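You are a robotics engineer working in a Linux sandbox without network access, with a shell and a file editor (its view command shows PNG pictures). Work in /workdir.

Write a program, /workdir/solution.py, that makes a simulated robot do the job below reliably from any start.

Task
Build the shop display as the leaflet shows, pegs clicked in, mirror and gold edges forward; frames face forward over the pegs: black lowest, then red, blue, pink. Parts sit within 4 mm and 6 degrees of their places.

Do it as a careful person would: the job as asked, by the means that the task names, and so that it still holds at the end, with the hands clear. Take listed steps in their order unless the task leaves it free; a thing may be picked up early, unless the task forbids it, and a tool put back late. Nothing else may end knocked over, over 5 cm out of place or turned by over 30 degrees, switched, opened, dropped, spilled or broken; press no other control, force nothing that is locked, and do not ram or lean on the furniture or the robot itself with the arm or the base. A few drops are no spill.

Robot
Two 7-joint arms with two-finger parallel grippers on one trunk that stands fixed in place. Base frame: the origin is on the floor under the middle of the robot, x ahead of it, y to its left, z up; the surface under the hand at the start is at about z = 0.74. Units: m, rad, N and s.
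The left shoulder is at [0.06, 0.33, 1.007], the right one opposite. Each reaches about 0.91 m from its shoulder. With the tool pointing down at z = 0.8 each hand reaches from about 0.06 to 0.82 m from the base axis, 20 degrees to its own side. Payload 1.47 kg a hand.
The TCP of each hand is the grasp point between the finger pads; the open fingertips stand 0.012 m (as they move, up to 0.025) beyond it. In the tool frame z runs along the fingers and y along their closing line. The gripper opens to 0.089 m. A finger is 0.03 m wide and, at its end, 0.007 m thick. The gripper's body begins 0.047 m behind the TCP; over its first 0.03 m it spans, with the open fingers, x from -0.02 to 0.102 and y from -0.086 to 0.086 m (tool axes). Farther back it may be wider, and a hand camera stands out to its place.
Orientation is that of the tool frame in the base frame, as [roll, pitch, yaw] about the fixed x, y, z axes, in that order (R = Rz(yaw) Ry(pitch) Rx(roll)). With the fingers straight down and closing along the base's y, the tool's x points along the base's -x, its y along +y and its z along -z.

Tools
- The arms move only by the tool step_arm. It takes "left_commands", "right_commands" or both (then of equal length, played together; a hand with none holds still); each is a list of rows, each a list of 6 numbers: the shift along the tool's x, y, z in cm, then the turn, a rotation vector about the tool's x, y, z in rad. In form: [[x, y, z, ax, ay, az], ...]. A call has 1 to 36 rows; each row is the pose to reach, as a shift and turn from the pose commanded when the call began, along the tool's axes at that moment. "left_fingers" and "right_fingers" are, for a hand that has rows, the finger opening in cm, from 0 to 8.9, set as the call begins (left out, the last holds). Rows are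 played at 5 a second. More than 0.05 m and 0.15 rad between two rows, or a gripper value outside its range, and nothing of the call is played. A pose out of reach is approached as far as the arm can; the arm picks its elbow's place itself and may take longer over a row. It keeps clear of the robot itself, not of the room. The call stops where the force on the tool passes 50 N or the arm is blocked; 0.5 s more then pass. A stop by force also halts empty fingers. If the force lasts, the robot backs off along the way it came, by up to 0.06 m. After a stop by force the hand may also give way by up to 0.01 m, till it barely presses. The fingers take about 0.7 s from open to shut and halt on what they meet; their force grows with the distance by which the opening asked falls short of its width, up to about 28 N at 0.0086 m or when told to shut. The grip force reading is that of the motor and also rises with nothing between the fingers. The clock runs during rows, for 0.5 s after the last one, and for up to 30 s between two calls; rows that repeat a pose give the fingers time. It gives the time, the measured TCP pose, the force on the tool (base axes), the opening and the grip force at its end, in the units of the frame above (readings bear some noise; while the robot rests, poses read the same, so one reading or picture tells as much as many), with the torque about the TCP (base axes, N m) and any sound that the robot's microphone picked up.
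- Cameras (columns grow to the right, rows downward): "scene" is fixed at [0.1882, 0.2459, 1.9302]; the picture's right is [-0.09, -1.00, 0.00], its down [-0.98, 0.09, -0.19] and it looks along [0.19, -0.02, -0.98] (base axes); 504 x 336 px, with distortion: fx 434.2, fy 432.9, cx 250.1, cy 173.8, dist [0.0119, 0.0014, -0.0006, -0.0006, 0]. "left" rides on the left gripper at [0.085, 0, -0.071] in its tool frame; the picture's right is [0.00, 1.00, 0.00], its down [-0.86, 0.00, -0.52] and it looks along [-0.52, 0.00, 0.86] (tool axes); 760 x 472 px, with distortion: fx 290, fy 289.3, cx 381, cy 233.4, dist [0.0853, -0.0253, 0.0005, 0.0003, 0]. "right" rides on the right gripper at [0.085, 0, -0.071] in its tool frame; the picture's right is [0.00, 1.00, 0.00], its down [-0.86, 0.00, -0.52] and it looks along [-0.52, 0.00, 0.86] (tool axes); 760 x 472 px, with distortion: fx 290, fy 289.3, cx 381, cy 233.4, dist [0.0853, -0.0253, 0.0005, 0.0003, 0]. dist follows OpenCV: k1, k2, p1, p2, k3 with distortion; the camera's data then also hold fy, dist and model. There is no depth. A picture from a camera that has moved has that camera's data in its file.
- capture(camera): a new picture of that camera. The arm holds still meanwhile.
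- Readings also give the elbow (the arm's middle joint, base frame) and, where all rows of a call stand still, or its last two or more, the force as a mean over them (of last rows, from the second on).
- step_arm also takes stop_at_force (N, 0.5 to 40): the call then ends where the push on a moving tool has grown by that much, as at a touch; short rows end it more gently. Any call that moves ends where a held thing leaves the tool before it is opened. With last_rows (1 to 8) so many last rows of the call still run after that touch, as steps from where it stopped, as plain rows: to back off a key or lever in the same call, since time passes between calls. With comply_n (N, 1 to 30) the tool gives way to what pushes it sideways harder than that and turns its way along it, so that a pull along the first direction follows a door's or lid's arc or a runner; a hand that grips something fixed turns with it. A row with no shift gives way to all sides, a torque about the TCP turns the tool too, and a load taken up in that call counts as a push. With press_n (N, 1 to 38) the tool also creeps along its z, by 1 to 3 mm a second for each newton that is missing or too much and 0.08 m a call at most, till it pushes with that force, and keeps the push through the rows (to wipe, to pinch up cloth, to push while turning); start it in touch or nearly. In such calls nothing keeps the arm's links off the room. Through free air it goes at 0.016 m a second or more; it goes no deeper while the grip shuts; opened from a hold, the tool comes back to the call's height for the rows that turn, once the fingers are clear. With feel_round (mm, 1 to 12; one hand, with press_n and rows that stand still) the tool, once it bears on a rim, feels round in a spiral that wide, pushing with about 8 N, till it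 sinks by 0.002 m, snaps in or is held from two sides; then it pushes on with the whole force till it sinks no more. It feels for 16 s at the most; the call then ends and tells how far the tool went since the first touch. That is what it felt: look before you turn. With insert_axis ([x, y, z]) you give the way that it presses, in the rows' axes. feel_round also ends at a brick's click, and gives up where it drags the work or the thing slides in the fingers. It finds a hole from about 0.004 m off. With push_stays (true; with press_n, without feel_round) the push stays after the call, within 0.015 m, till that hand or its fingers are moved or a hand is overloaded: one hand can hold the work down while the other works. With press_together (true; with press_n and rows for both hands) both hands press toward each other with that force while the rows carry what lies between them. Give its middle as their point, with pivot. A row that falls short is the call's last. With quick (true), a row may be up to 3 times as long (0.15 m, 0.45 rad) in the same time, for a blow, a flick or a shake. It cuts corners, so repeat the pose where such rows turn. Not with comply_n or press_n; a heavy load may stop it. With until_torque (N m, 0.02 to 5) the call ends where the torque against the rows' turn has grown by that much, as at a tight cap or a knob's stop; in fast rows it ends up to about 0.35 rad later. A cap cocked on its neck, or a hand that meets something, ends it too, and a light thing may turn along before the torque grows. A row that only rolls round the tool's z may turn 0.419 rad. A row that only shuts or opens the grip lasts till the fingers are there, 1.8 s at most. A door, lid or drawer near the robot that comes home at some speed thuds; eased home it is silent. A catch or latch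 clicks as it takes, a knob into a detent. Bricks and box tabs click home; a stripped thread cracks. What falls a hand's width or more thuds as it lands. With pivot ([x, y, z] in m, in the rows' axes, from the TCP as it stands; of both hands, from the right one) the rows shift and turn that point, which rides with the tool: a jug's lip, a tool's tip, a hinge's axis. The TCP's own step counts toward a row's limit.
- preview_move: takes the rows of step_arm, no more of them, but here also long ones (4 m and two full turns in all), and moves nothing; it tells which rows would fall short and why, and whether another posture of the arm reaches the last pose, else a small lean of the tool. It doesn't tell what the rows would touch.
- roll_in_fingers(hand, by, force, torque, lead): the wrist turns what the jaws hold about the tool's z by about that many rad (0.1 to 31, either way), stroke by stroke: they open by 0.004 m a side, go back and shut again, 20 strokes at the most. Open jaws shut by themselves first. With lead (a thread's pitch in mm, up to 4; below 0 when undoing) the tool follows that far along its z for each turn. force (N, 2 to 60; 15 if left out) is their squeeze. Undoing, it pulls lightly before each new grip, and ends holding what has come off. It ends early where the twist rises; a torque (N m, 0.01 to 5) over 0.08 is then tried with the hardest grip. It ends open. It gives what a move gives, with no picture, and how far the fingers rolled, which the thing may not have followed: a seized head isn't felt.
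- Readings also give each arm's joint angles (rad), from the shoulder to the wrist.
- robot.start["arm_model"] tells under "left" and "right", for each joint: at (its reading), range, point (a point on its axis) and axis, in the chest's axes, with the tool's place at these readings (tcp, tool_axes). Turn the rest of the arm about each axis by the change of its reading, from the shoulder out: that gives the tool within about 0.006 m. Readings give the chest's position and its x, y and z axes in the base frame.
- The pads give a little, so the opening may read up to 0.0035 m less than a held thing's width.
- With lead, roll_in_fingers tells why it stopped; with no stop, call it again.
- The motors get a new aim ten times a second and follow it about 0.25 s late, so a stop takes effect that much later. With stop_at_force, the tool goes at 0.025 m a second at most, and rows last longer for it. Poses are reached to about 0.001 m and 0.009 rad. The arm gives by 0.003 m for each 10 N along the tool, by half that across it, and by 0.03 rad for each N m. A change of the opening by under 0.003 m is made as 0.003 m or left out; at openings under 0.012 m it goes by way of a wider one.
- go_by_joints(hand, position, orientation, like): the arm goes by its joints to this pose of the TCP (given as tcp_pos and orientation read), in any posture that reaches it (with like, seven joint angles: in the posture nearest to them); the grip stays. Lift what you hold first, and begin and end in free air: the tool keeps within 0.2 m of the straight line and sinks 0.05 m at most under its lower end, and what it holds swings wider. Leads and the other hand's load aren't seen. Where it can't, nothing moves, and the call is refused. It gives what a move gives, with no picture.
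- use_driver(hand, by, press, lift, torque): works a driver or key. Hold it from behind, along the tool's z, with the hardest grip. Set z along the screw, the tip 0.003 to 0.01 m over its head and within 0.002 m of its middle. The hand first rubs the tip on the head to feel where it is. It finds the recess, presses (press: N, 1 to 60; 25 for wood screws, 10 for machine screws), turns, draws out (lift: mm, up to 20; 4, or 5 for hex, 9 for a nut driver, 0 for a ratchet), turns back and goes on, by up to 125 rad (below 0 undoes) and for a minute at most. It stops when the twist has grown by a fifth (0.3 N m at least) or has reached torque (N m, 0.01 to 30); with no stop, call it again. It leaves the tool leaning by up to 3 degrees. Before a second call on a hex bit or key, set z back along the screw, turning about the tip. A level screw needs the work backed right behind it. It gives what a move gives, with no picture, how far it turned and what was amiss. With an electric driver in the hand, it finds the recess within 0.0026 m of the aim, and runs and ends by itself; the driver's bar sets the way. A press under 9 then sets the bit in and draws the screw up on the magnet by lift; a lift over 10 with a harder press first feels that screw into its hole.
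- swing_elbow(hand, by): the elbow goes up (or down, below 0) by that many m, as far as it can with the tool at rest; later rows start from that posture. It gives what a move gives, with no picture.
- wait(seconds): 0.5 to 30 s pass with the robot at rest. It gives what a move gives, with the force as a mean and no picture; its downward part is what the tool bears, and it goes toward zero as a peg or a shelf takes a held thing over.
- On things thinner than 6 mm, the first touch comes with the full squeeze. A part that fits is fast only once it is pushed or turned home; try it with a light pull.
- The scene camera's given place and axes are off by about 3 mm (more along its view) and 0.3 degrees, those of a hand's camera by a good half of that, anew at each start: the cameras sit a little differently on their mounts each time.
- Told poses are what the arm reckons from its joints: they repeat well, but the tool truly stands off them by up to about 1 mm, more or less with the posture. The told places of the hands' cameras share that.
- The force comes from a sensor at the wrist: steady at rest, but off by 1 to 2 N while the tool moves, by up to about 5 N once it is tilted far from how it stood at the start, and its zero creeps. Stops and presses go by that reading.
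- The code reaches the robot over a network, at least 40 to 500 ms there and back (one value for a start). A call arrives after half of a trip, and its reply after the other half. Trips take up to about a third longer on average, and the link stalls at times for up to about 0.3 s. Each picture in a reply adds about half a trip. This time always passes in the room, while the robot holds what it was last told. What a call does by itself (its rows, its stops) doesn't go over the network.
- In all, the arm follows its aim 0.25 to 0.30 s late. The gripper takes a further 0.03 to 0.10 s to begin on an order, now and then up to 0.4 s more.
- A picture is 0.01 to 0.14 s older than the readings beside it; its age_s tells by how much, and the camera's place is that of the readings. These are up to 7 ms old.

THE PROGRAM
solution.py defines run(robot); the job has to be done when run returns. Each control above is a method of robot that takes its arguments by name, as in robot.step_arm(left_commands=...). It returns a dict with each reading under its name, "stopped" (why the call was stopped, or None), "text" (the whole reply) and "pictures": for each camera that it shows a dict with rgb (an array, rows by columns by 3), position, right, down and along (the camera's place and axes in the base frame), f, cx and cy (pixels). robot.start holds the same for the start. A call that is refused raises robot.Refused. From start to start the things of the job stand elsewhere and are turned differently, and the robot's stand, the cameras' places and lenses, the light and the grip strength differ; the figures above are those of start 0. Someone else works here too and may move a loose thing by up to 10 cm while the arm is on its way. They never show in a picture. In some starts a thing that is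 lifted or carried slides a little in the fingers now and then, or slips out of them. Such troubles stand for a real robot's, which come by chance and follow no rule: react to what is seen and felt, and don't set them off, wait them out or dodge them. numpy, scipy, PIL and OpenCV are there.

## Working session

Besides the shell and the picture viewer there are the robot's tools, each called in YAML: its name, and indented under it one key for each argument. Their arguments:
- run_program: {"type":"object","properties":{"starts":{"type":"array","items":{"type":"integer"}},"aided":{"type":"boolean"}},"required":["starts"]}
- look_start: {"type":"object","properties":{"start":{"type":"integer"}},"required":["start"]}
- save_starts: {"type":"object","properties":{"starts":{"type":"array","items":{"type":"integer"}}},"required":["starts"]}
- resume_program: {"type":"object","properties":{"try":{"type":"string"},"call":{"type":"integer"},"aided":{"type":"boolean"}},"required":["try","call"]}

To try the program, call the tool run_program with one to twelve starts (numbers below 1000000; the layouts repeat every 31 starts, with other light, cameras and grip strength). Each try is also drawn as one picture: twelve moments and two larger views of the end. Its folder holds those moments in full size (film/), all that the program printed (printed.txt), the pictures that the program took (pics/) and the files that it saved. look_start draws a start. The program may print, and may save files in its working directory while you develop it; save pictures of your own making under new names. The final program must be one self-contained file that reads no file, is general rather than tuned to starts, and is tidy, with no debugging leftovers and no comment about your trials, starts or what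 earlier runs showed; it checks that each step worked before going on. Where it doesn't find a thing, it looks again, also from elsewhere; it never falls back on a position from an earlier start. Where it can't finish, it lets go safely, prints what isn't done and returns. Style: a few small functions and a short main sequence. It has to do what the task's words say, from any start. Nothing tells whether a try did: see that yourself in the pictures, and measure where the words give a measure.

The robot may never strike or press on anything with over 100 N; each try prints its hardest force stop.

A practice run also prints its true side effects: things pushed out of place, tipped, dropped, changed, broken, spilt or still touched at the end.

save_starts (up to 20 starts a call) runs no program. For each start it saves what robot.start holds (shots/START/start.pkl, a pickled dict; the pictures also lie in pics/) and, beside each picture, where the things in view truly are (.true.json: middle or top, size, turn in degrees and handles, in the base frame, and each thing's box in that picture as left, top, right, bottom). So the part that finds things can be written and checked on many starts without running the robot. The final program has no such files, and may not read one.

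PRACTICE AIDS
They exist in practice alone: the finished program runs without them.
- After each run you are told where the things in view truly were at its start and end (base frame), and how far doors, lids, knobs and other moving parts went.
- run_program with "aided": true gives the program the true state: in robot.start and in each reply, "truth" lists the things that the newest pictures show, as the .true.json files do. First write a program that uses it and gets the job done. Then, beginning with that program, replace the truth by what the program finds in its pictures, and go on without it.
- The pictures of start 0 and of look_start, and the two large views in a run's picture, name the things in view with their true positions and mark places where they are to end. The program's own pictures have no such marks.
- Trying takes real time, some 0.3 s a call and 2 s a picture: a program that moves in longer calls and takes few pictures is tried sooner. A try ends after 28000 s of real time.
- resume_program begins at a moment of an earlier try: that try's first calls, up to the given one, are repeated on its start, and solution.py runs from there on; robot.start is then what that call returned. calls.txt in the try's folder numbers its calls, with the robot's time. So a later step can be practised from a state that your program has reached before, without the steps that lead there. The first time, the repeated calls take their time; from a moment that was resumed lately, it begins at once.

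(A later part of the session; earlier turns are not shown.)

View /workdir/view/a.png

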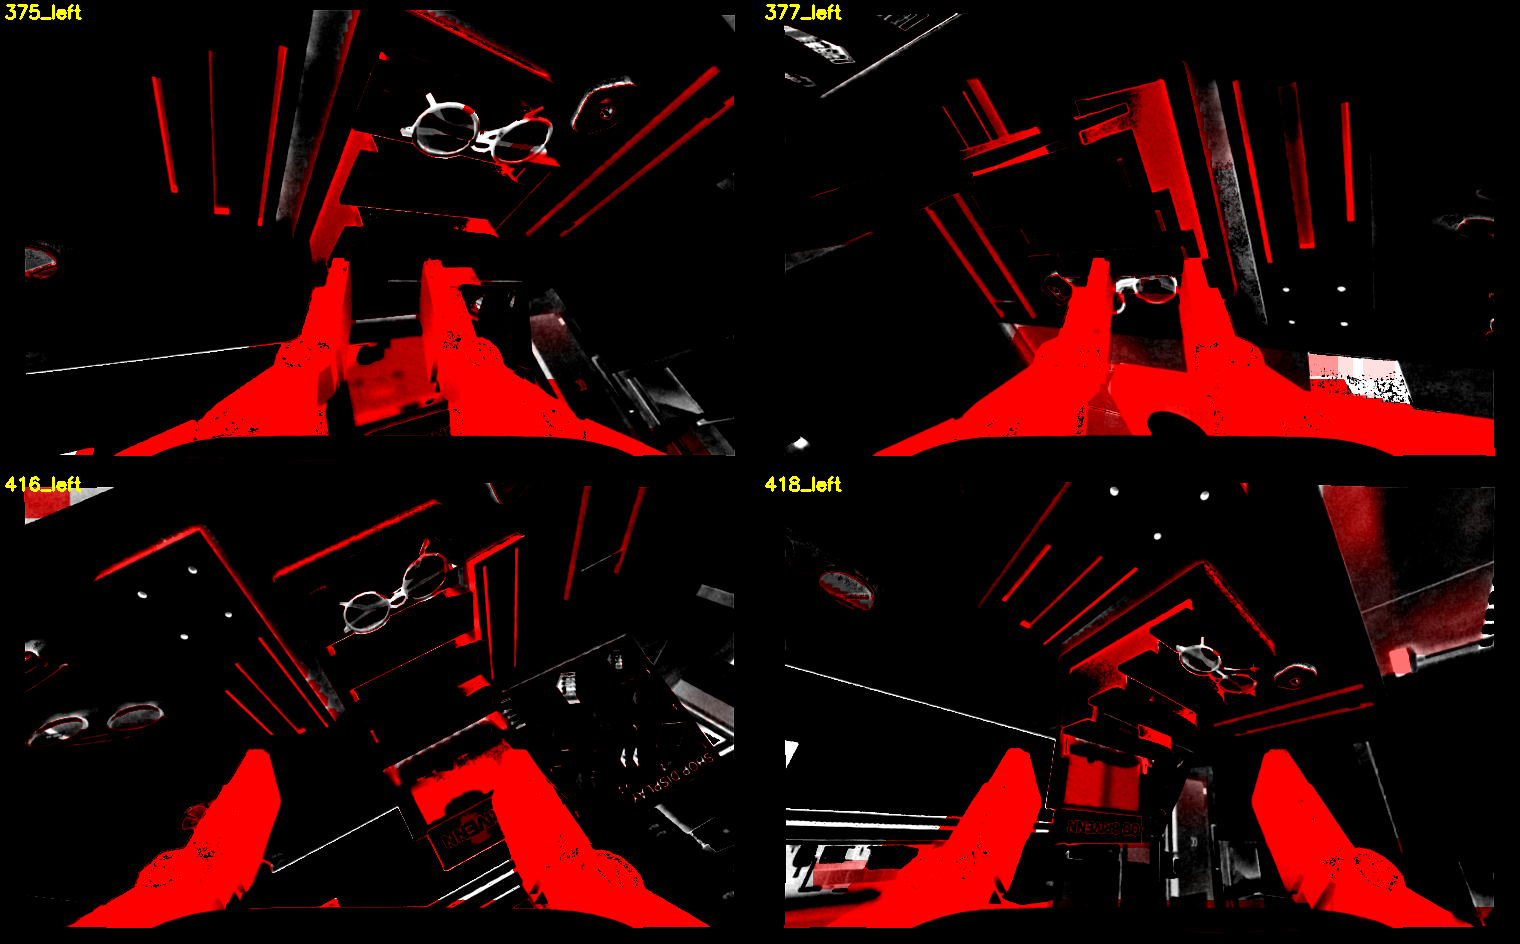

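```bash
cd /workdir; ls; cat dev/sr.py; echo ------; cat dev/sr2.py; echo -----; cat dev/rp.py; wc -l src/*
```

```text
__pycache__
data.py
dev
dv.py
geo.py
mont.py
ortho.py
pics
runs
shots
solution.py
src
src_020
src_021
src_024
src_025
src_027
src_029
src_030
src_031
src_031a
src_032
src_034
src_035
start0
sub.py
truth.py
view
# replays the first search of every seek after a drop
from rp import *
def cases(pattern):
    for d in sorted(glob.glob('/workdir/runs/'+pattern)):
        L=open(d+'/log.txt').read().split('\n'); name=d.split('/')[-1].replace('start',''); drop=None
        for l in L:
            m=re.search(r'TROUBLE the (.*) slipped',l)
            if m: drop=[m[1],0]
            m=re.match(r'\s*\d+ #(\d+)\s+search_round (.*)@\((\S+) (\S+) (\S+)\) (\S+)',l)
            if m and drop and m[2]==drop[0] and drop[1]==0: drop[1]=1; yield name,int(m[1]),m[2],np.array(list(map(float,m.groups()[2:5])))/1000
def load_case(name,call,kind,at,runs={}):
    r=runs.setdefault(name,None) or Run(name); runs.clear(); runs[name]=r
    B=r.bench(call,'seek'); t=min((t for t in B.things if t.kind.name==kind),key=lambda t:np.linalg.norm(t.centre()-at))
    e=r.at(call,'fit')[0]; views=r.args(e)[1]
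    nxt=[x for x in r.ev if x['kind']=='refit' and x['call']>call][0]; near=r.args(nxt)[1]
    key='frame' if 'frame' in kind else kind
    truth=[np.array(x['centre']) for x in e['truth']+nxt['truth'] if key in x.get('name','') and 'centre' in x and 'rack' not in x['name'] and 'rest' not in x['name']]
    return B,t,views,near,truth
def err(t,p,truth):
    c=S.place(p,np.array([0,2.5,23.3])/1000 if 'frame' in t.kind.name else t.kind.shape.centre)
    return min([np.linalg.norm(c-x) for x in truth],default=9)*1000
if __name__=='__main__':
    for name,call,kind,at in cases(sys.argv[1]):
        if len(sys.argv)>2 and not any(k in kind for k in sys.argv[2].split(',')): continue
        B,t,views,near,truth=load_case(name,call,kind,at); out=''; t0=time.time()
        for k in range(3):
            f=S.search_round(B,t,views,0.16,[]); out+=f' {f.share:.2f}/{err(t,f.pose,truth):.0f}'
        print(name,call,kind,out,f'{(time.time()-t0)/3:.1f}s',flush=True)
------
from sr import *
f0=S.find; log=[]
def spy(*a):
    t0=time.time(); r=f0(*a); log.append((a[3] is None,r,time.time()-t0)); return r
S.find=spy
for name,call,kind,at in cases(sys.argv[1]):
    if not any(k in kind for k in sys.argv[2].split(',')): continue
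    B,t,views,near,truth=load_case(name,call,kind,at); out=''
    for vs in (views,views+near):
        log.clear(); f=S.search_round(B,t,vs,0.16,[]); f2=S.search_round(B,t,vs,0.16,[])
        ok=lambda r: err(t,r.pose,truth)<6 and r.share>0.45
        out+=f' | {f.share:.2f}/{err(t,f.pose,truth):3.0f} {f2.share:.2f}/{err(t,f2.pose,truth):3.0f} old {sum(ok(r) for a,r,_ in log if not a)}/8 new {sum(ok(r) for a,r,_ in log if a)}/10 {np.mean([x for a,_,x in log if a]):.1f}s'
    print(f'{name:7s}',call,f'{kind:12s}',out,flush=True)
-----
# replay helpers for traced runs
import sys; sys.path.insert(0,'/workdir'); sys.path.insert(0,'/workdir/dev')
from dv import *; from geo import loadpic; from mont import mont; import pickle,re,time
S=load('h'); np.set_printoptions(precision=2,suppress=True,linewidth=170)
class Run:
    def __init__(r,name):
        r.dir='/workdir/runs/'+(name if 'start' in name else name.replace('_','_start')); r.ev=[]; f=open(r.dir+'/events.pkl','rb')
        while True:
            try: r.ev.append(pickle.load(f))
            except Exception: break
        mine=[f'{int(m[1]):03d}_{m[2]}' for m in (re.match(r'\s*\d+ #(\d+)\s+picture (\w+)',l) for l in open(r.dir+'/log.txt')) if m]
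        files=sorted((p[:-4] for p in glob.glob(r.dir+'/pics/*.png') if not p.split('/')[-1].startswith('000')),key=lambda p:int(p.split('/')[-1].split('_')[0]))
        r.files=dict(zip(mine,files)); r.cache={}; r.g={}; r.tint=True; r.first=next((e['call'] for e in r.ev if e['kind']=='find'),20)
    def view(r,v):
        key=(v[0],v[1].tobytes())
        if key not in r.cache: r.cache[key]=S.View(loadpic(r.files[v[0]]),v[1],v[2],r.gains(v))
        return r.cache[key]
    def gains(r,v):
        if np.ndim(v[3]): return v[3]
        if not r.tint: return v[3]*np.ones(3)
        side=v[0].split('_')[1]
        if side not in r.g: r.g[side]=S.colour_gains([loadpic(f) for k,f in r.files.items() if side in k and int(k.split('_')[0])<=r.first])
        return r.g[side]
    def at(r,call,kind=None): return [e for e in r.ev if e['call']==call and e['kind']!='state' and kind in (None,e['kind'])]
    def args(r,e): return shape(e['boxes']),[r.view(v) for v in e['views']],e['others'],*[S.Play(**a) if isinstance(a,dict) else a for a in e['args']]
    def pic(r,call): return [f for k,f in r.files.items() if int(k.split('_')[0])==call][0]+'.png'
    def bench(r,call,name=None):
        e=[e for e in r.ev if e['kind']=='state' and e['call']<=call and name in (None,e['name'])][-1]; s=int(r.dir.split('start')[1])%31
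        class R: start=pickle.load(open(f'/workdir/shots/{s}/start.pkl','rb'))
        B=S.Bench(R); B.outline=e['outline']; kinds={**S.KINDS,**{k.name:k for g in S.STOCK for k,_ in g}}
        for n,p,l,f,k in e['things']:
            B.things.append(S.Thing(kinds[n],p,l,f))
            if k is not None: B.seats[k].thing=B.things[-1]
        for a,(aim,q,w,m,g) in zip(B.arms,e['arms']): a.aim=a.pose=aim; a.joints=q; a.width=w; a.mount=m; a.gains=g*np.ones(3)
        return B
_shapes={}
def shape(boxes):
    for sh in [k.shape for k in S.KINDS.values()]:
        if sh.boxes.shape==boxes.shape and (sh.boxes['paint']==boxes['paint']).all() and np.abs(sh.boxes['pose']-boxes['pose']).max()<0.002: return sh
    if boxes.tobytes() not in _shapes: _shapes[boxes.tobytes()]=S.Shape(boxes)
    return _shapes[boxes.tobytes()]
def ov(v,items,others=None,sc=2,crop=True,pad=40):
    im=overlay(S,v,items,others,sc)[::-1,::-1]
    if crop:
        px,d=v.project(np.concatenate([S.place(T,sh.corners) for sh,T in items])); px=px[d>0.02]
        if len(px):
            a=np.clip(px.min(0)-pad,0,[700,420]).astype(int)*sc; b=np.maximum(np.clip(px.max(0)+pad,0,[760,472]).astype(int)*sc,a+50); im=im[a[1]:b[1],a[0]:b[0]]
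    return im.copy()
def show(r,calls,kinds=('refit','fit','find'),W=620,cols=3,out='view/a.png',pad=30):
    ims,labels=[],[]
    for c in calls:
        c,idx=(c if isinstance(c,tuple) else (c,None))
        for k,e in enumerate(r.at(c)):
            if e['kind'] in kinds and (idx is None or k==idx):
                sh,vs,others,*_=r.args(e)
                for v in vs[:3]:
                    im=ov(v,[(sh,e['result']['pose'])],others,3,True,pad); s=min(W/im.shape[1],W*0.65/im.shape[0])
                    ims.append(cv2.resize(im,None,fx=s,fy=s,interpolation=cv2.INTER_AREA if s<1 else cv2.INTER_CUBIC)); labels.append(f"{c}.{k} {e['result']['matched']/(e['result']['expected']+4):.2f}")
    mont(ims,min(cols,len(ims)),out,labels=labels)
if __name__=='__main__':
    show(Run(sys.argv[1]),[tuple(map(int,a.split('.'))) if '.' in a else int(a) for a in sys.argv[2:]])
   225 src/a_geometry.py
   355 src/b_vision.py
   295 src/c_arms.py
   210 src/d_parts.py
   388 src/e_bench.py
   248 src/f_plans.py
   310 src/g_skills.py
   216 src/h_run.py
  2247 total
```

```bash
cd /workdir; cat src/e_bench.py
```

```text
# ---------------------------------------------------------------- keeping track of the bench

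BASES = moved(cylinder('white', 112, (0, 1100)), pose([(0.06, 0.33, 0), (0.06, -0.33, 0)])).ravel()
SEEN = 0.3  # The share of its edges from which a thing counts as seen.
STOCK = (  # Things that are looked for together, each with its place in the group (mm).
    [(KINDS['plinth'], (0, 0, 0))],
    [(Kind('mirror rack', MIRROR_RACK), (0, 0, 0)), (KINDS['mirror'], (0, 0, 4)), (KINDS['name plate'], (0, -72, 6))],
    [(Kind('panel rack', PANEL_RACK), (0, 0, 0)), *((KINDS['side panel'], (x, 0, 4)) for x in (-24, 24))],
    [(Kind('rails', RAILS), (0, 0, 0)), *((KINDS['shelf'], (0, 78 * k - 117, 12)) for k in range(4))],
    [(Kind('leaflet', LEAFLET), (0, 0, 0))],
    [(Kind('carton', CARTON), (0, 0, 0))],
    [(Kind('dish', DISH, grasps=[pinches((0, 0, 10), across, -Z, 50, 6) for across in (X, Y)]), (0, 0, 0))])
SINGLES = ['header', *(f'{paint} frame' for paint in FRAMES), *['peg'] * 4]
IN_RACK = {'header': pose((0, 0, TABLE + 6 * MM)), 'peg': pose((0, 0, TABLE + 12 * MM))}


@functools.cache
def shape_of(*seats):
    return Shape(*(moved(seat.kind.shape.boxes, seat.at) for seat in seats))


class Bench:
    """The arms, the things as they were last seen, and the seats of the display."""

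    def __init__(self, robot):
        self.arms = [Arm(robot, side) for side in ('left', 'right')]
        self.seats, self.things, self.outline, self.site = leaflet_seats(), [], None, None

    @property
    def plinth(self):
        return self.seats[0].thing

    @property
    def dish(self):
        return next(thing for thing in self.things if thing.kind.shape is DISH)

    def other(self, arm):
        return self.arms[arm is self.arms[0]]

    def built(self):
        return [seat for seat in self.seats if seat.thing]

    def parts(self):
        return [thing for thing in self.things if any(thing.kind is seat.kind for seat in self.seats[1:])]

    def loose(self, kind=None):
        """The parts that are not in the display yet, of one kind or of all; those in sight and near come first."""
        seated = [seat.thing for seat in self.seats]
        things = [thing for thing in self.parts() if thing not in seated and kind in (None, thing.kind)]
        return sorted(things, key=lambda thing: (thing.lost, thing.pose[0, 3]))

    def boxes(self, *without):
        return joined(thing.boxes() for thing in self.things if thing not in without and not thing.missing)

    def obstacles(self, arm):
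        return joined([TOP, BASES, self.boxes(*(each.held for each in self.arms)), self.other(arm).boxes()])

    def sighted(self, thing):
        """The shape by which a thing is seen, and the boxes of all else. The plinth is seen with what is built on it."""
        if thing is not self.plinth:
            return thing.kind.shape, self.boxes(thing)
        firm = [seat for seat in self.built() if seat.kind.push]
        return shape_of(*firm), self.boxes(*(seat.thing for seat in firm))

    def note(self, thing, where):
        thing.pose, thing.lost, thing.missing = where, False, 0
        if thing is self.plinth:
            for seat in self.built():
                seat.thing.pose = where @ seat.at
        else:
            thing.pose = max(where, lowered(thing), key=lambda each: each[2, 3])

    def enter(self, seat, thing):
        seat.thing, thing.pose, thing.lost = thing, self.plinth.pose @ seat.at, False

    def look(self, arm):
        other = self.other(arm)
        return arm.view(arm.picture(), arm.pose, [moved(gripper(other.width), other.pose)])

    def move(self, arm, goal, opening=None):
        """Takes a hand to a pose in free air. Its fingers narrow on the way, but widen only there."""
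        change, path = 0 if opening is None else opening - arm.width, arm.route(goal, self.obstacles(arm))
        if path is None:
            raise NoWay(f'the {arm.side} hand found no way')
        if not arm.follow(path, opening if change < -MM else None):
            self.other(arm).heed(arm.robot.wait(seconds=0.5))
            self.other(arm).settle()
            raise NoWay(f'the {arm.side} hand was stopped on its way')
        if change > MM:
            arm.set_fingers(opening)

    def park(self, arm, rises=3):
        """Takes an arm out of the way and puts its posture right. While it finds no way, it rises and straightens."""
        try:
            if not arm.parked():
                self.move(arm, arm.rest())
        except NoWay:
            if not rises:
                raise
            self.move(arm, raised(arm.aim, max(0.05, 1.05 - arm.aim[2, 3])))
            arm.straighten(self.obstacles(arm))
            self.park(arm, rises - 1)
        if arm.astray() > 0.5:
            arm.straighten(self.obstacles(arm))

    def travel(self, arm, goal, opening=None):
        """Moves a hand with the other one out of its way; if need be, from high above the goal or from its place of rest."""
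        other = self.other(arm)
        try:
            if not other.held:
                self.park(other)
        except NoWay:
            self.park(arm)
            self.park(other)
        if arm.astray() > 1:
            arm.straighten(self.obstacles(arm))
        with contextlib.suppress(NoWay):
            return self.move(arm, goal, opening)
        with contextlib.suppress(NoWay):
            self.move(arm, raised(goal, max(0.08, 1.08 - goal[2, 3])), opening)
            arm.straighten(self.obstacles(arm))
            return self.move(arm, goal, opening)
        self.park(arm)
        self.move(arm, goal, opening)


def overview(bench):
    """Views of the whole bench from high above it, by each empty hand; later ones are taken from other places."""
    views, first = [], bench.outline is None
    for arm, inner, outer in zip(bench.arms[::-1], (-0.03, 0.25), (-0.28, 0.55)):
        shots = []
        for x, y, outward in () if arm.held else ((0.42, outer, 0.4), (0.66, outer, 0.65), (0.66, inner, 0.65), (0.42, inner, 0.4)):
            aside = 0 if first else RANDOM.uniform(-0.12, 0.12)
            with contextlib.suppress(NoWay):
                bench.travel(arm, pointing_down(x, y + aside, 1.1, outward), 0.089)
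                shots.append((arm.picture(), arm.pose))
        if first:
            arm.calibrate([picture for picture, _ in shots])
        views += [arm.view(*shot) for shot in shots]
    return views


def levelled(shape, where, rest, level=TABLE):
    """The pose nearest to this one in which a shape rests in this way on a top at this height."""
    up, drop = where[:3, :3] @ rest[2, :3], level - TABLE + (place(rest, shape.centre) - place(where, shape.centre))[2]
    return nudged(where, shape.centre, np.r_[drop * Z, unit(np.cross(up, Z)) * math.acos(min(1, up[2]))])


def untwisted(shape, where):
    """Of the poses that look the same: a shelf's with its top up, a peg's with its y axis up or to the left."""
    if shape is SHELF and where[2, 2] < 0:
        return where @ turn_about(shape.centre, math.pi * Y)
    aim = (Z if abs(where[2, 2]) < 0.9 else Y) @ where[:3, :3]
    return where @ pose(turn=math.atan2(aim[0], aim[1]) * -Z) if shape is PEG else where


def settled(bench, thing, where):
    """The pose in which a thing lies exactly on the top below it, if it nearly does."""
    kind, where, centre = thing.kind, untwisted(thing.kind.shape, where), place(where, thing.kind.shape.centre)
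    level = centre[2] - cast(centre, -Z[None], joined([TOP, bench.boxes(thing, *bench.loose())]))[0][0]
    flat = levelled(kind.shape, where, kind.resting[kind.nearest_rest(where)], max(level, TABLE))
    rise = (place(flat, kind.shape.centre) - centre)[2]
    return flat if offset(flat, where)[1] < 0.15 + 4.5 * MM / kind.shape.size and -10 * MM < rise < 5 * MM else where


def survey(bench, views):
    """Finds all things; those that don't show are marked as lost, to be looked for again."""
    bench.outline, bench.things = bench_outline(views), []

    def search(shape, resting, area):
        play = Play(shape.size / 20, 0.2, MM, 0.004)
        found = find(shape, views, bench.boxes(), resting[None], play, lambda points: within(area, points) > 0.005)
        return replace(found, pose=levelled(shape, found.pose, resting))

    groups, best = {}, {}
    for enough in (0.6, 0.6, 0.5, SEEN, -1):
        for group in (group for group in STOCK if group[0][0].name not in groups):
            name, places = group[0][0].name, [pose(np.multiply(at, MM)) for _, at in group]
            boxes = joined(moved(kind.shape.boxes, at) for (kind, _), at in zip(group, places))
            found = search(Shape(boxes[boxes['paint'] != 'groove']), pose(TABLE * Z), bench.outline)
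            found = best[name] = max(found, best.get(name, found), key=lambda each: each.worth)
            if found.share * min(1, found.matched / 40) > enough:
                things = [Thing(kind, found.pose @ at, enough < 0) for (kind, _), at in zip(group, places)]
                groups[name], bench.things = things[0], bench.things + things
    bench.seats[0].thing, rack = groups['plinth'], groups['mirror rack']
    for name in SINGLES:
        thing, area = Thing(KINDS[name], None), cv2.convexHull(corners(rack.boxes())[0, :, :2].astype('f4'))[:, 0]
        found = search(thing.kind.shape, thing.kind.resting[0], bench.outline)
        if name in IN_RACK:
            racked = search(thing.kind.shape, IN_RACK[name], area)
            found = racked if racked.share > SEEN and racked.worth > 0.5 * found.worth else found
        thing.pose, thing.lost = settled(bench, thing, found.pose), found.share < SEEN
        bench.things.append(thing)


def level_play(shape):
    return Play(3 * MM, 6 * MM / shape.size, 0.25 * MM, 0.3 * MM / shape.size)


def track(bench, thing, views, far=0.006, enough=SEEN):
    """Measures a thing again near its last place. It is lost if the views should show it there and don't."""
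    shape, others = bench.sighted(thing)
    starts = [settled(bench, thing, thing.pose) if thing is bench.plinth else thing.pose]
    starts += [turned_round(shape, thing.pose)] * (thing.kind.name in SINGLES)
    found = refit(shape, views, others, starts, level_play(shape), Play(far, (0.028 / shape.size) ** 2 + far, 0, 0))
    if found.share > enough:
        bench.note(thing, untwisted(shape, found.pose))
    elif found.expected > 8 + 100 * shape.size:
        thing.lost = True


def track_held(bench, arm, aside=None):
    """Measures how the held thing sits between the pads, where it may have slid, and gives the views.

    The other hand looks at it from aside as well if that is asked for or, unless it is declined, in doubt.
    It doesn't for a peg, which the fingers hide.
    """
    thing, views = arm.held, [bench.look(arm)]
    shape, wobble, others, expected = thing.kind.shape, thing.kind.wobble, bench.boxes(thing), arm.pose @ arm.grip
    slack = min(2.5 * MM, shape.size / 20)
    firm, free, roam = (Play(shift, turn, wobble * 0.04, wobble, arm.pose[:3, 1])
                        for shift, turn in ((0.3 * MM, 0.002), (slack, 0.015), (7 * MM, 0.05)))
    stayed, slid = (fit(shape, views, others, expected, play) for play in (firm, free))
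    found = slid if slid.share > stayed.share + 0.04 else stayed
    apart, angle = offset(found.pose, expected, shape.centre)
    doubt = found.share < 1.5 * SEEN or apart > 1.3 * slack or angle > 0.08
    if shape is not PEG and (aside or aside is None and doubt):
        with contextlib.suppress(Trouble):
            views.append(look_at(bench, place(expected, shape.corners), 0.15 + shape.size / 2, views))
            found = refit(shape, views, others, [expected], replace(free, turn=0.04), roam)
            for roll in (0.2, -0.2, 0.4, -0.4, 0.6, -0.6) if found.share < 1.2 * SEEN else ():
                askew = refit(shape, views, others, [expected @ turn_about(shape.centre, roll * X)], replace(free, turn=0.04), roam)
                found = askew if askew.worth > 1.4 * found.worth else found
            bench.park(bench.other(arm))
    if found.share > SEEN:
        thing.pose, arm.grip = found.pose, inverse(arm.pose) @ found.pose
    return views


def look_at(bench, points, distance, earlier):
    """A view of these points from a side that shows them and that the earlier views were not taken from."""
    centre, count, choices = points.mean(0), 300, []
    points = RANDOM.permutation(points)[:24]
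    sizes, axes = np.linalg.svd(points - centre)[1:]
    faces = unit(1 / (sizes + MM))[:, None] * axes
    turns = random_turns(count, 0.75)
    sights = np.outer(distance + 0.14 * RANDOM.random(count) ** 3, unit(Z - 0.15 * Y))
    for arm in (arm for arm in bench.arms if not arm.held):
        other = bench.other(arm)
        obstacles = joined([TOP, BASES, bench.boxes(), *[other.boxes()] * bool(other.held)])
        tools = pose(centre - place(turns @ arm.mount, sights[:, None])[:, 0]) @ turns
        (joints, reached), eyes = arm.chain.solve(tools), place(tools, arm.mount[:3, 3])
        reached &= (clearance(arm.bodies(joints), obstacles) > 0.029) & (tools[:, 0, 3] > 0.24)
        for tool, angles, eye, cost in zip(tools[reached], joints[reached], eyes[reached], strain(joints[reached])):
            way, far = unit(eye - centre), length(eye - centre)
            hidden = cast(eye, points - eye, obstacles)[0] < 1 - 0.025 / far
            hidden = np.mean(hidden | (cast(eye, points - eye, moved(gripper(other.width), other.pose))[0] < bool(other.held)))
            alike = sum(max(0, 0.9 - length(way - unit(view.camera[:3, 3] - centre))) for view in earlier)
            cost += 0.4 * (np.abs(angles - arm.joints).max() + 3 * arm.parked()) + 3 * far / distance
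            choices.append((cost + 6 * hidden + 5 * alike + 2 * abs(way[2] - 0.8) - 4 * length(faces @ way), arm, tool))
    for _, arm, tool in sorted(choices, key=lambda choice: choice[0])[:4]:
        with contextlib.suppress(NoWay):
            bench.travel(arm, tool)
            return bench.look(arm)
    raise Trouble('no place to look from')


def look_round(bench, points, distance, count=2):
    views = []
    for _ in range(count):
        views.append(look_at(bench, points, distance, views))
    return views


def bearers(boxes):
    """The bench and those of these boxes that are wide enough for something to lie on."""
    return joined([TOP, boxes[np.where(np.abs(boxes['pose'][:, 2, :3]) < 0.5, boxes['half'], 1).min(1) > 5 * MM]])


def tumbled(kind, tops):
    """Ways in which a dropped thing may lie on these boxes: flat, or askew against something."""
    count = 600
    askew = RANDOM.random((count, 1)) < 0.4
    poses = pose(turn=RANDOM.normal(size=(count, 3)) * 0.5 * askew) @ RANDOM.choice(np.r_[kind.resting, [np.eye(4)]], count)
    levels = np.where(RANDOM.random(count) < 0.5, TABLE, RANDOM.choice(corners(tops)[..., 2].max(1), count))
    return pose(np.outer(levels - place(poses, kind.shape.corners)[..., 2].min(1), Z)) @ poses


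def face_pairs(shape, where, pairs, views, others):
    """For each view of a flat part's face: how much that is its front, and its colours at those pairs of points that show."""
    for view in views:
        eye = view.camera[:3, 3]
        front = unit(place(where, shape.centre) - eye) @ where[:3, 1]
        points = place(where if front > 0 else turned_round(shape, where), pairs)
        pixels, free = view.project(points)[0], cast(eye, points.reshape(-1, 3) - eye, joined([others, view.robot_boxes]))[0] > 0.98
        shown = (free.reshape(-1, 2) & (sample(view.valid, pixels) > 0)).all(1)
        if abs(front) > 0.3 and shown.mean() > 0.6:
            yield front, sample(view.rgb, pixels)[shown].astype(float)


def right_way_up(kind, where, views, others):
    """The pose of a sign or that pose upside down, whichever has less print on the sign's blank patch."""
    across, up = (grid.ravel() for grid in np.meshgrid(*(np.linspace(*span, 16) * MM for span in kind.blank)))
    patch, over = np.c_[across, np.full_like(up, kind.shape.corners[:, 1].min()), up], turn_about(kind.shape.centre, math.pi * Y)
    faces = face_pairs(kind.shape, where, np.stack([patch, place(over, patch)], 1), views, others)
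    return where @ over if sum(abs(front) * colours.min(2).std(0) @ (1, -1) for front, colours in faces) > 0 else where


def glass_side(where, views, others):
    """The pose of the mirror or that pose turned round, going by whether the rim of the glass shows on the face in view."""
    rim = MIRROR.edges[MIRROR.edges['paint'] == 'glass']
    pairs, against = rim['at'][:, None] + rim['out'][:, None] * np.outer((-3 * MM, 3 * MM), (1, 0, 1)), 0
    for front, colours in face_pairs(MIRROR, where, pairs, views, others):
        contrast = length(colours[:, 0] - colours[:, 1]) / length(colours[:, 1] + 10)
        against += front * (0.055 - min(0.12, np.percentile(contrast, 30)))
    return turned_round(MIRROR, where) if against > 0.01 else where


def measure(bench, thing, guess, views):
    """The fit of a part that may lie anyhow. It is taken to lie flat on something unless the views speak against that."""
    kind, shape, others = thing.kind, thing.kind.shape, bench.boxes(thing)
    play, roam = Play(4 * MM, 8 * MM / shape.size, 6 * MM, 6 * MM / shape.size), Play(6 * MM, (0.028 / shape.size) ** 2, 3 * MM, 0.1)
    found = refit(shape, views, others, [guess, turned_round(shape, guess)], play, roam)
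    where, tops = untwisted(shape, found.pose), bearers(others)
    found.pose = where
    for level in corners(tops[clearance(tops[:, None], moved(kind.hull, where)) < 0.008])[..., 2].max(1):
        flat = levelled(shape, where, kind.resting[kind.nearest_rest(where)], level)
        if np.less(offset(flat, where, shape.centre), (0.009, 0.12 + 1.5 * roam.turn)).all():
            flat = refit(shape, views, others, [flat, turned_round(shape, flat)], level_play(shape), replace(roam, lift=0, tilt=0))
            found = replace(flat, pose=untwisted(shape, flat.pose)) if flat.worth > 0.8 * found.worth else found
    if kind.blank:
        found.pose = right_way_up(kind, found.pose, views, others)
    if shape is MIRROR:
        found.pose = glass_side(found.pose, views, others)
    return found


def search_round(bench, thing, views, radius, wrong):
    """The best fit of a lost thing so near its last place, as it stood or else tumbled, but not at the wrong places."""
    (shape, others), last = bench.sighted(thing), thing.centre()
    tops = bearers(others)
    tops = tops[clearance(tops[:, None], moved(box('grey', 0, 0, 1000), pose(last)), radius) < radius]

    def inside(points):
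        gaps = clearance(moved(box('grey', 0, 0, 0), pose(points)), joined([TOP, others]), shape.size / 2)
        apart = length(points[:, None] - np.reshape(wrong, (-1, 3))).min(1, initial=1)
        near = (length((points - last)[:, :2]) < radius) & (within(bench.outline, points) > 0)
        return near & (apart > 0.02) & (gaps > -2 * MM) & (gaps < shape.size / 2.01)

    level, free = Play(shape.size / 20, 0.2, MM, 0.004), Play(shape.size / 20, 0.2, 0.005, 0.3)
    fits = [fit(shape, views, others, thing.pose, level), find(shape, views, others, thing.pose[None], level, inside)]
    if thing is not bench.plinth:
        landed = raised(lowered(thing), 1 - cast(np.r_[last[:2], TABLE + 1], -Z[None], tops)[0][0])
        fits += [refit(shape, views, others, [landed], free, Play(spread, 0.3, 6 * MM, 0.3)) for spread in (0.01, 0.025)]
        fits += [find(shape, views, others, tumbled(thing.kind, tops), free, inside) for _ in range(3)]
        fits += [find(shape, views, others, None, Play(0.02, 0.4, 0.02, 0.4), inside) for _ in range(5)]
    return max(fits, key=lambda found: found.worth * inside(place(found.pose[None], shape.centre))[0])


def pin_down(bench, thing, views, radius, wrong):
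    """Searches the views for a lost thing and makes sure of it from nearby. Tells whether it is found."""
    shape, others = bench.sighted(thing)
    for _ in range(2):
        guess = search_round(bench, thing, views, radius, wrong)
        if guess.share < 0.6 * SEEN:
            break
        near = look_round(bench, place(guess.pose, shape.corners), 0.15 + shape.size / 2)
        found = fit(shape, near, others, guess.pose, level_play(shape)) if thing is bench.plinth else measure(bench, thing, guess.pose, near)
        if found.share > 1.2 * SEEN:
            bench.note(thing, found.pose)
            return True
        views = views + near
        wrong += [place(guess.pose, shape.centre)] * bool(found.share < 0.6 * SEEN)
    return False


def seek(bench, thing):
    """Looks for a lost thing round its last place, and then all over the bench."""
    ground, wrong = np.r_[thing.centre()[:2], TABLE + 0.02] + SIGNS * (0.05, 0.05, 0), []
    for radius in (0.16, 2, 0.3, 2):
        with contextlib.suppress(Trouble):
            views = overview(bench) if radius > 1 else look_round(bench, ground, 0.2 + radius * 0.7)
            if pin_down(bench, thing, views, radius, wrong):
                return
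    thing.missing += 1
    raise Trouble(f'the {thing.kind.name} is nowhere to be seen')
```

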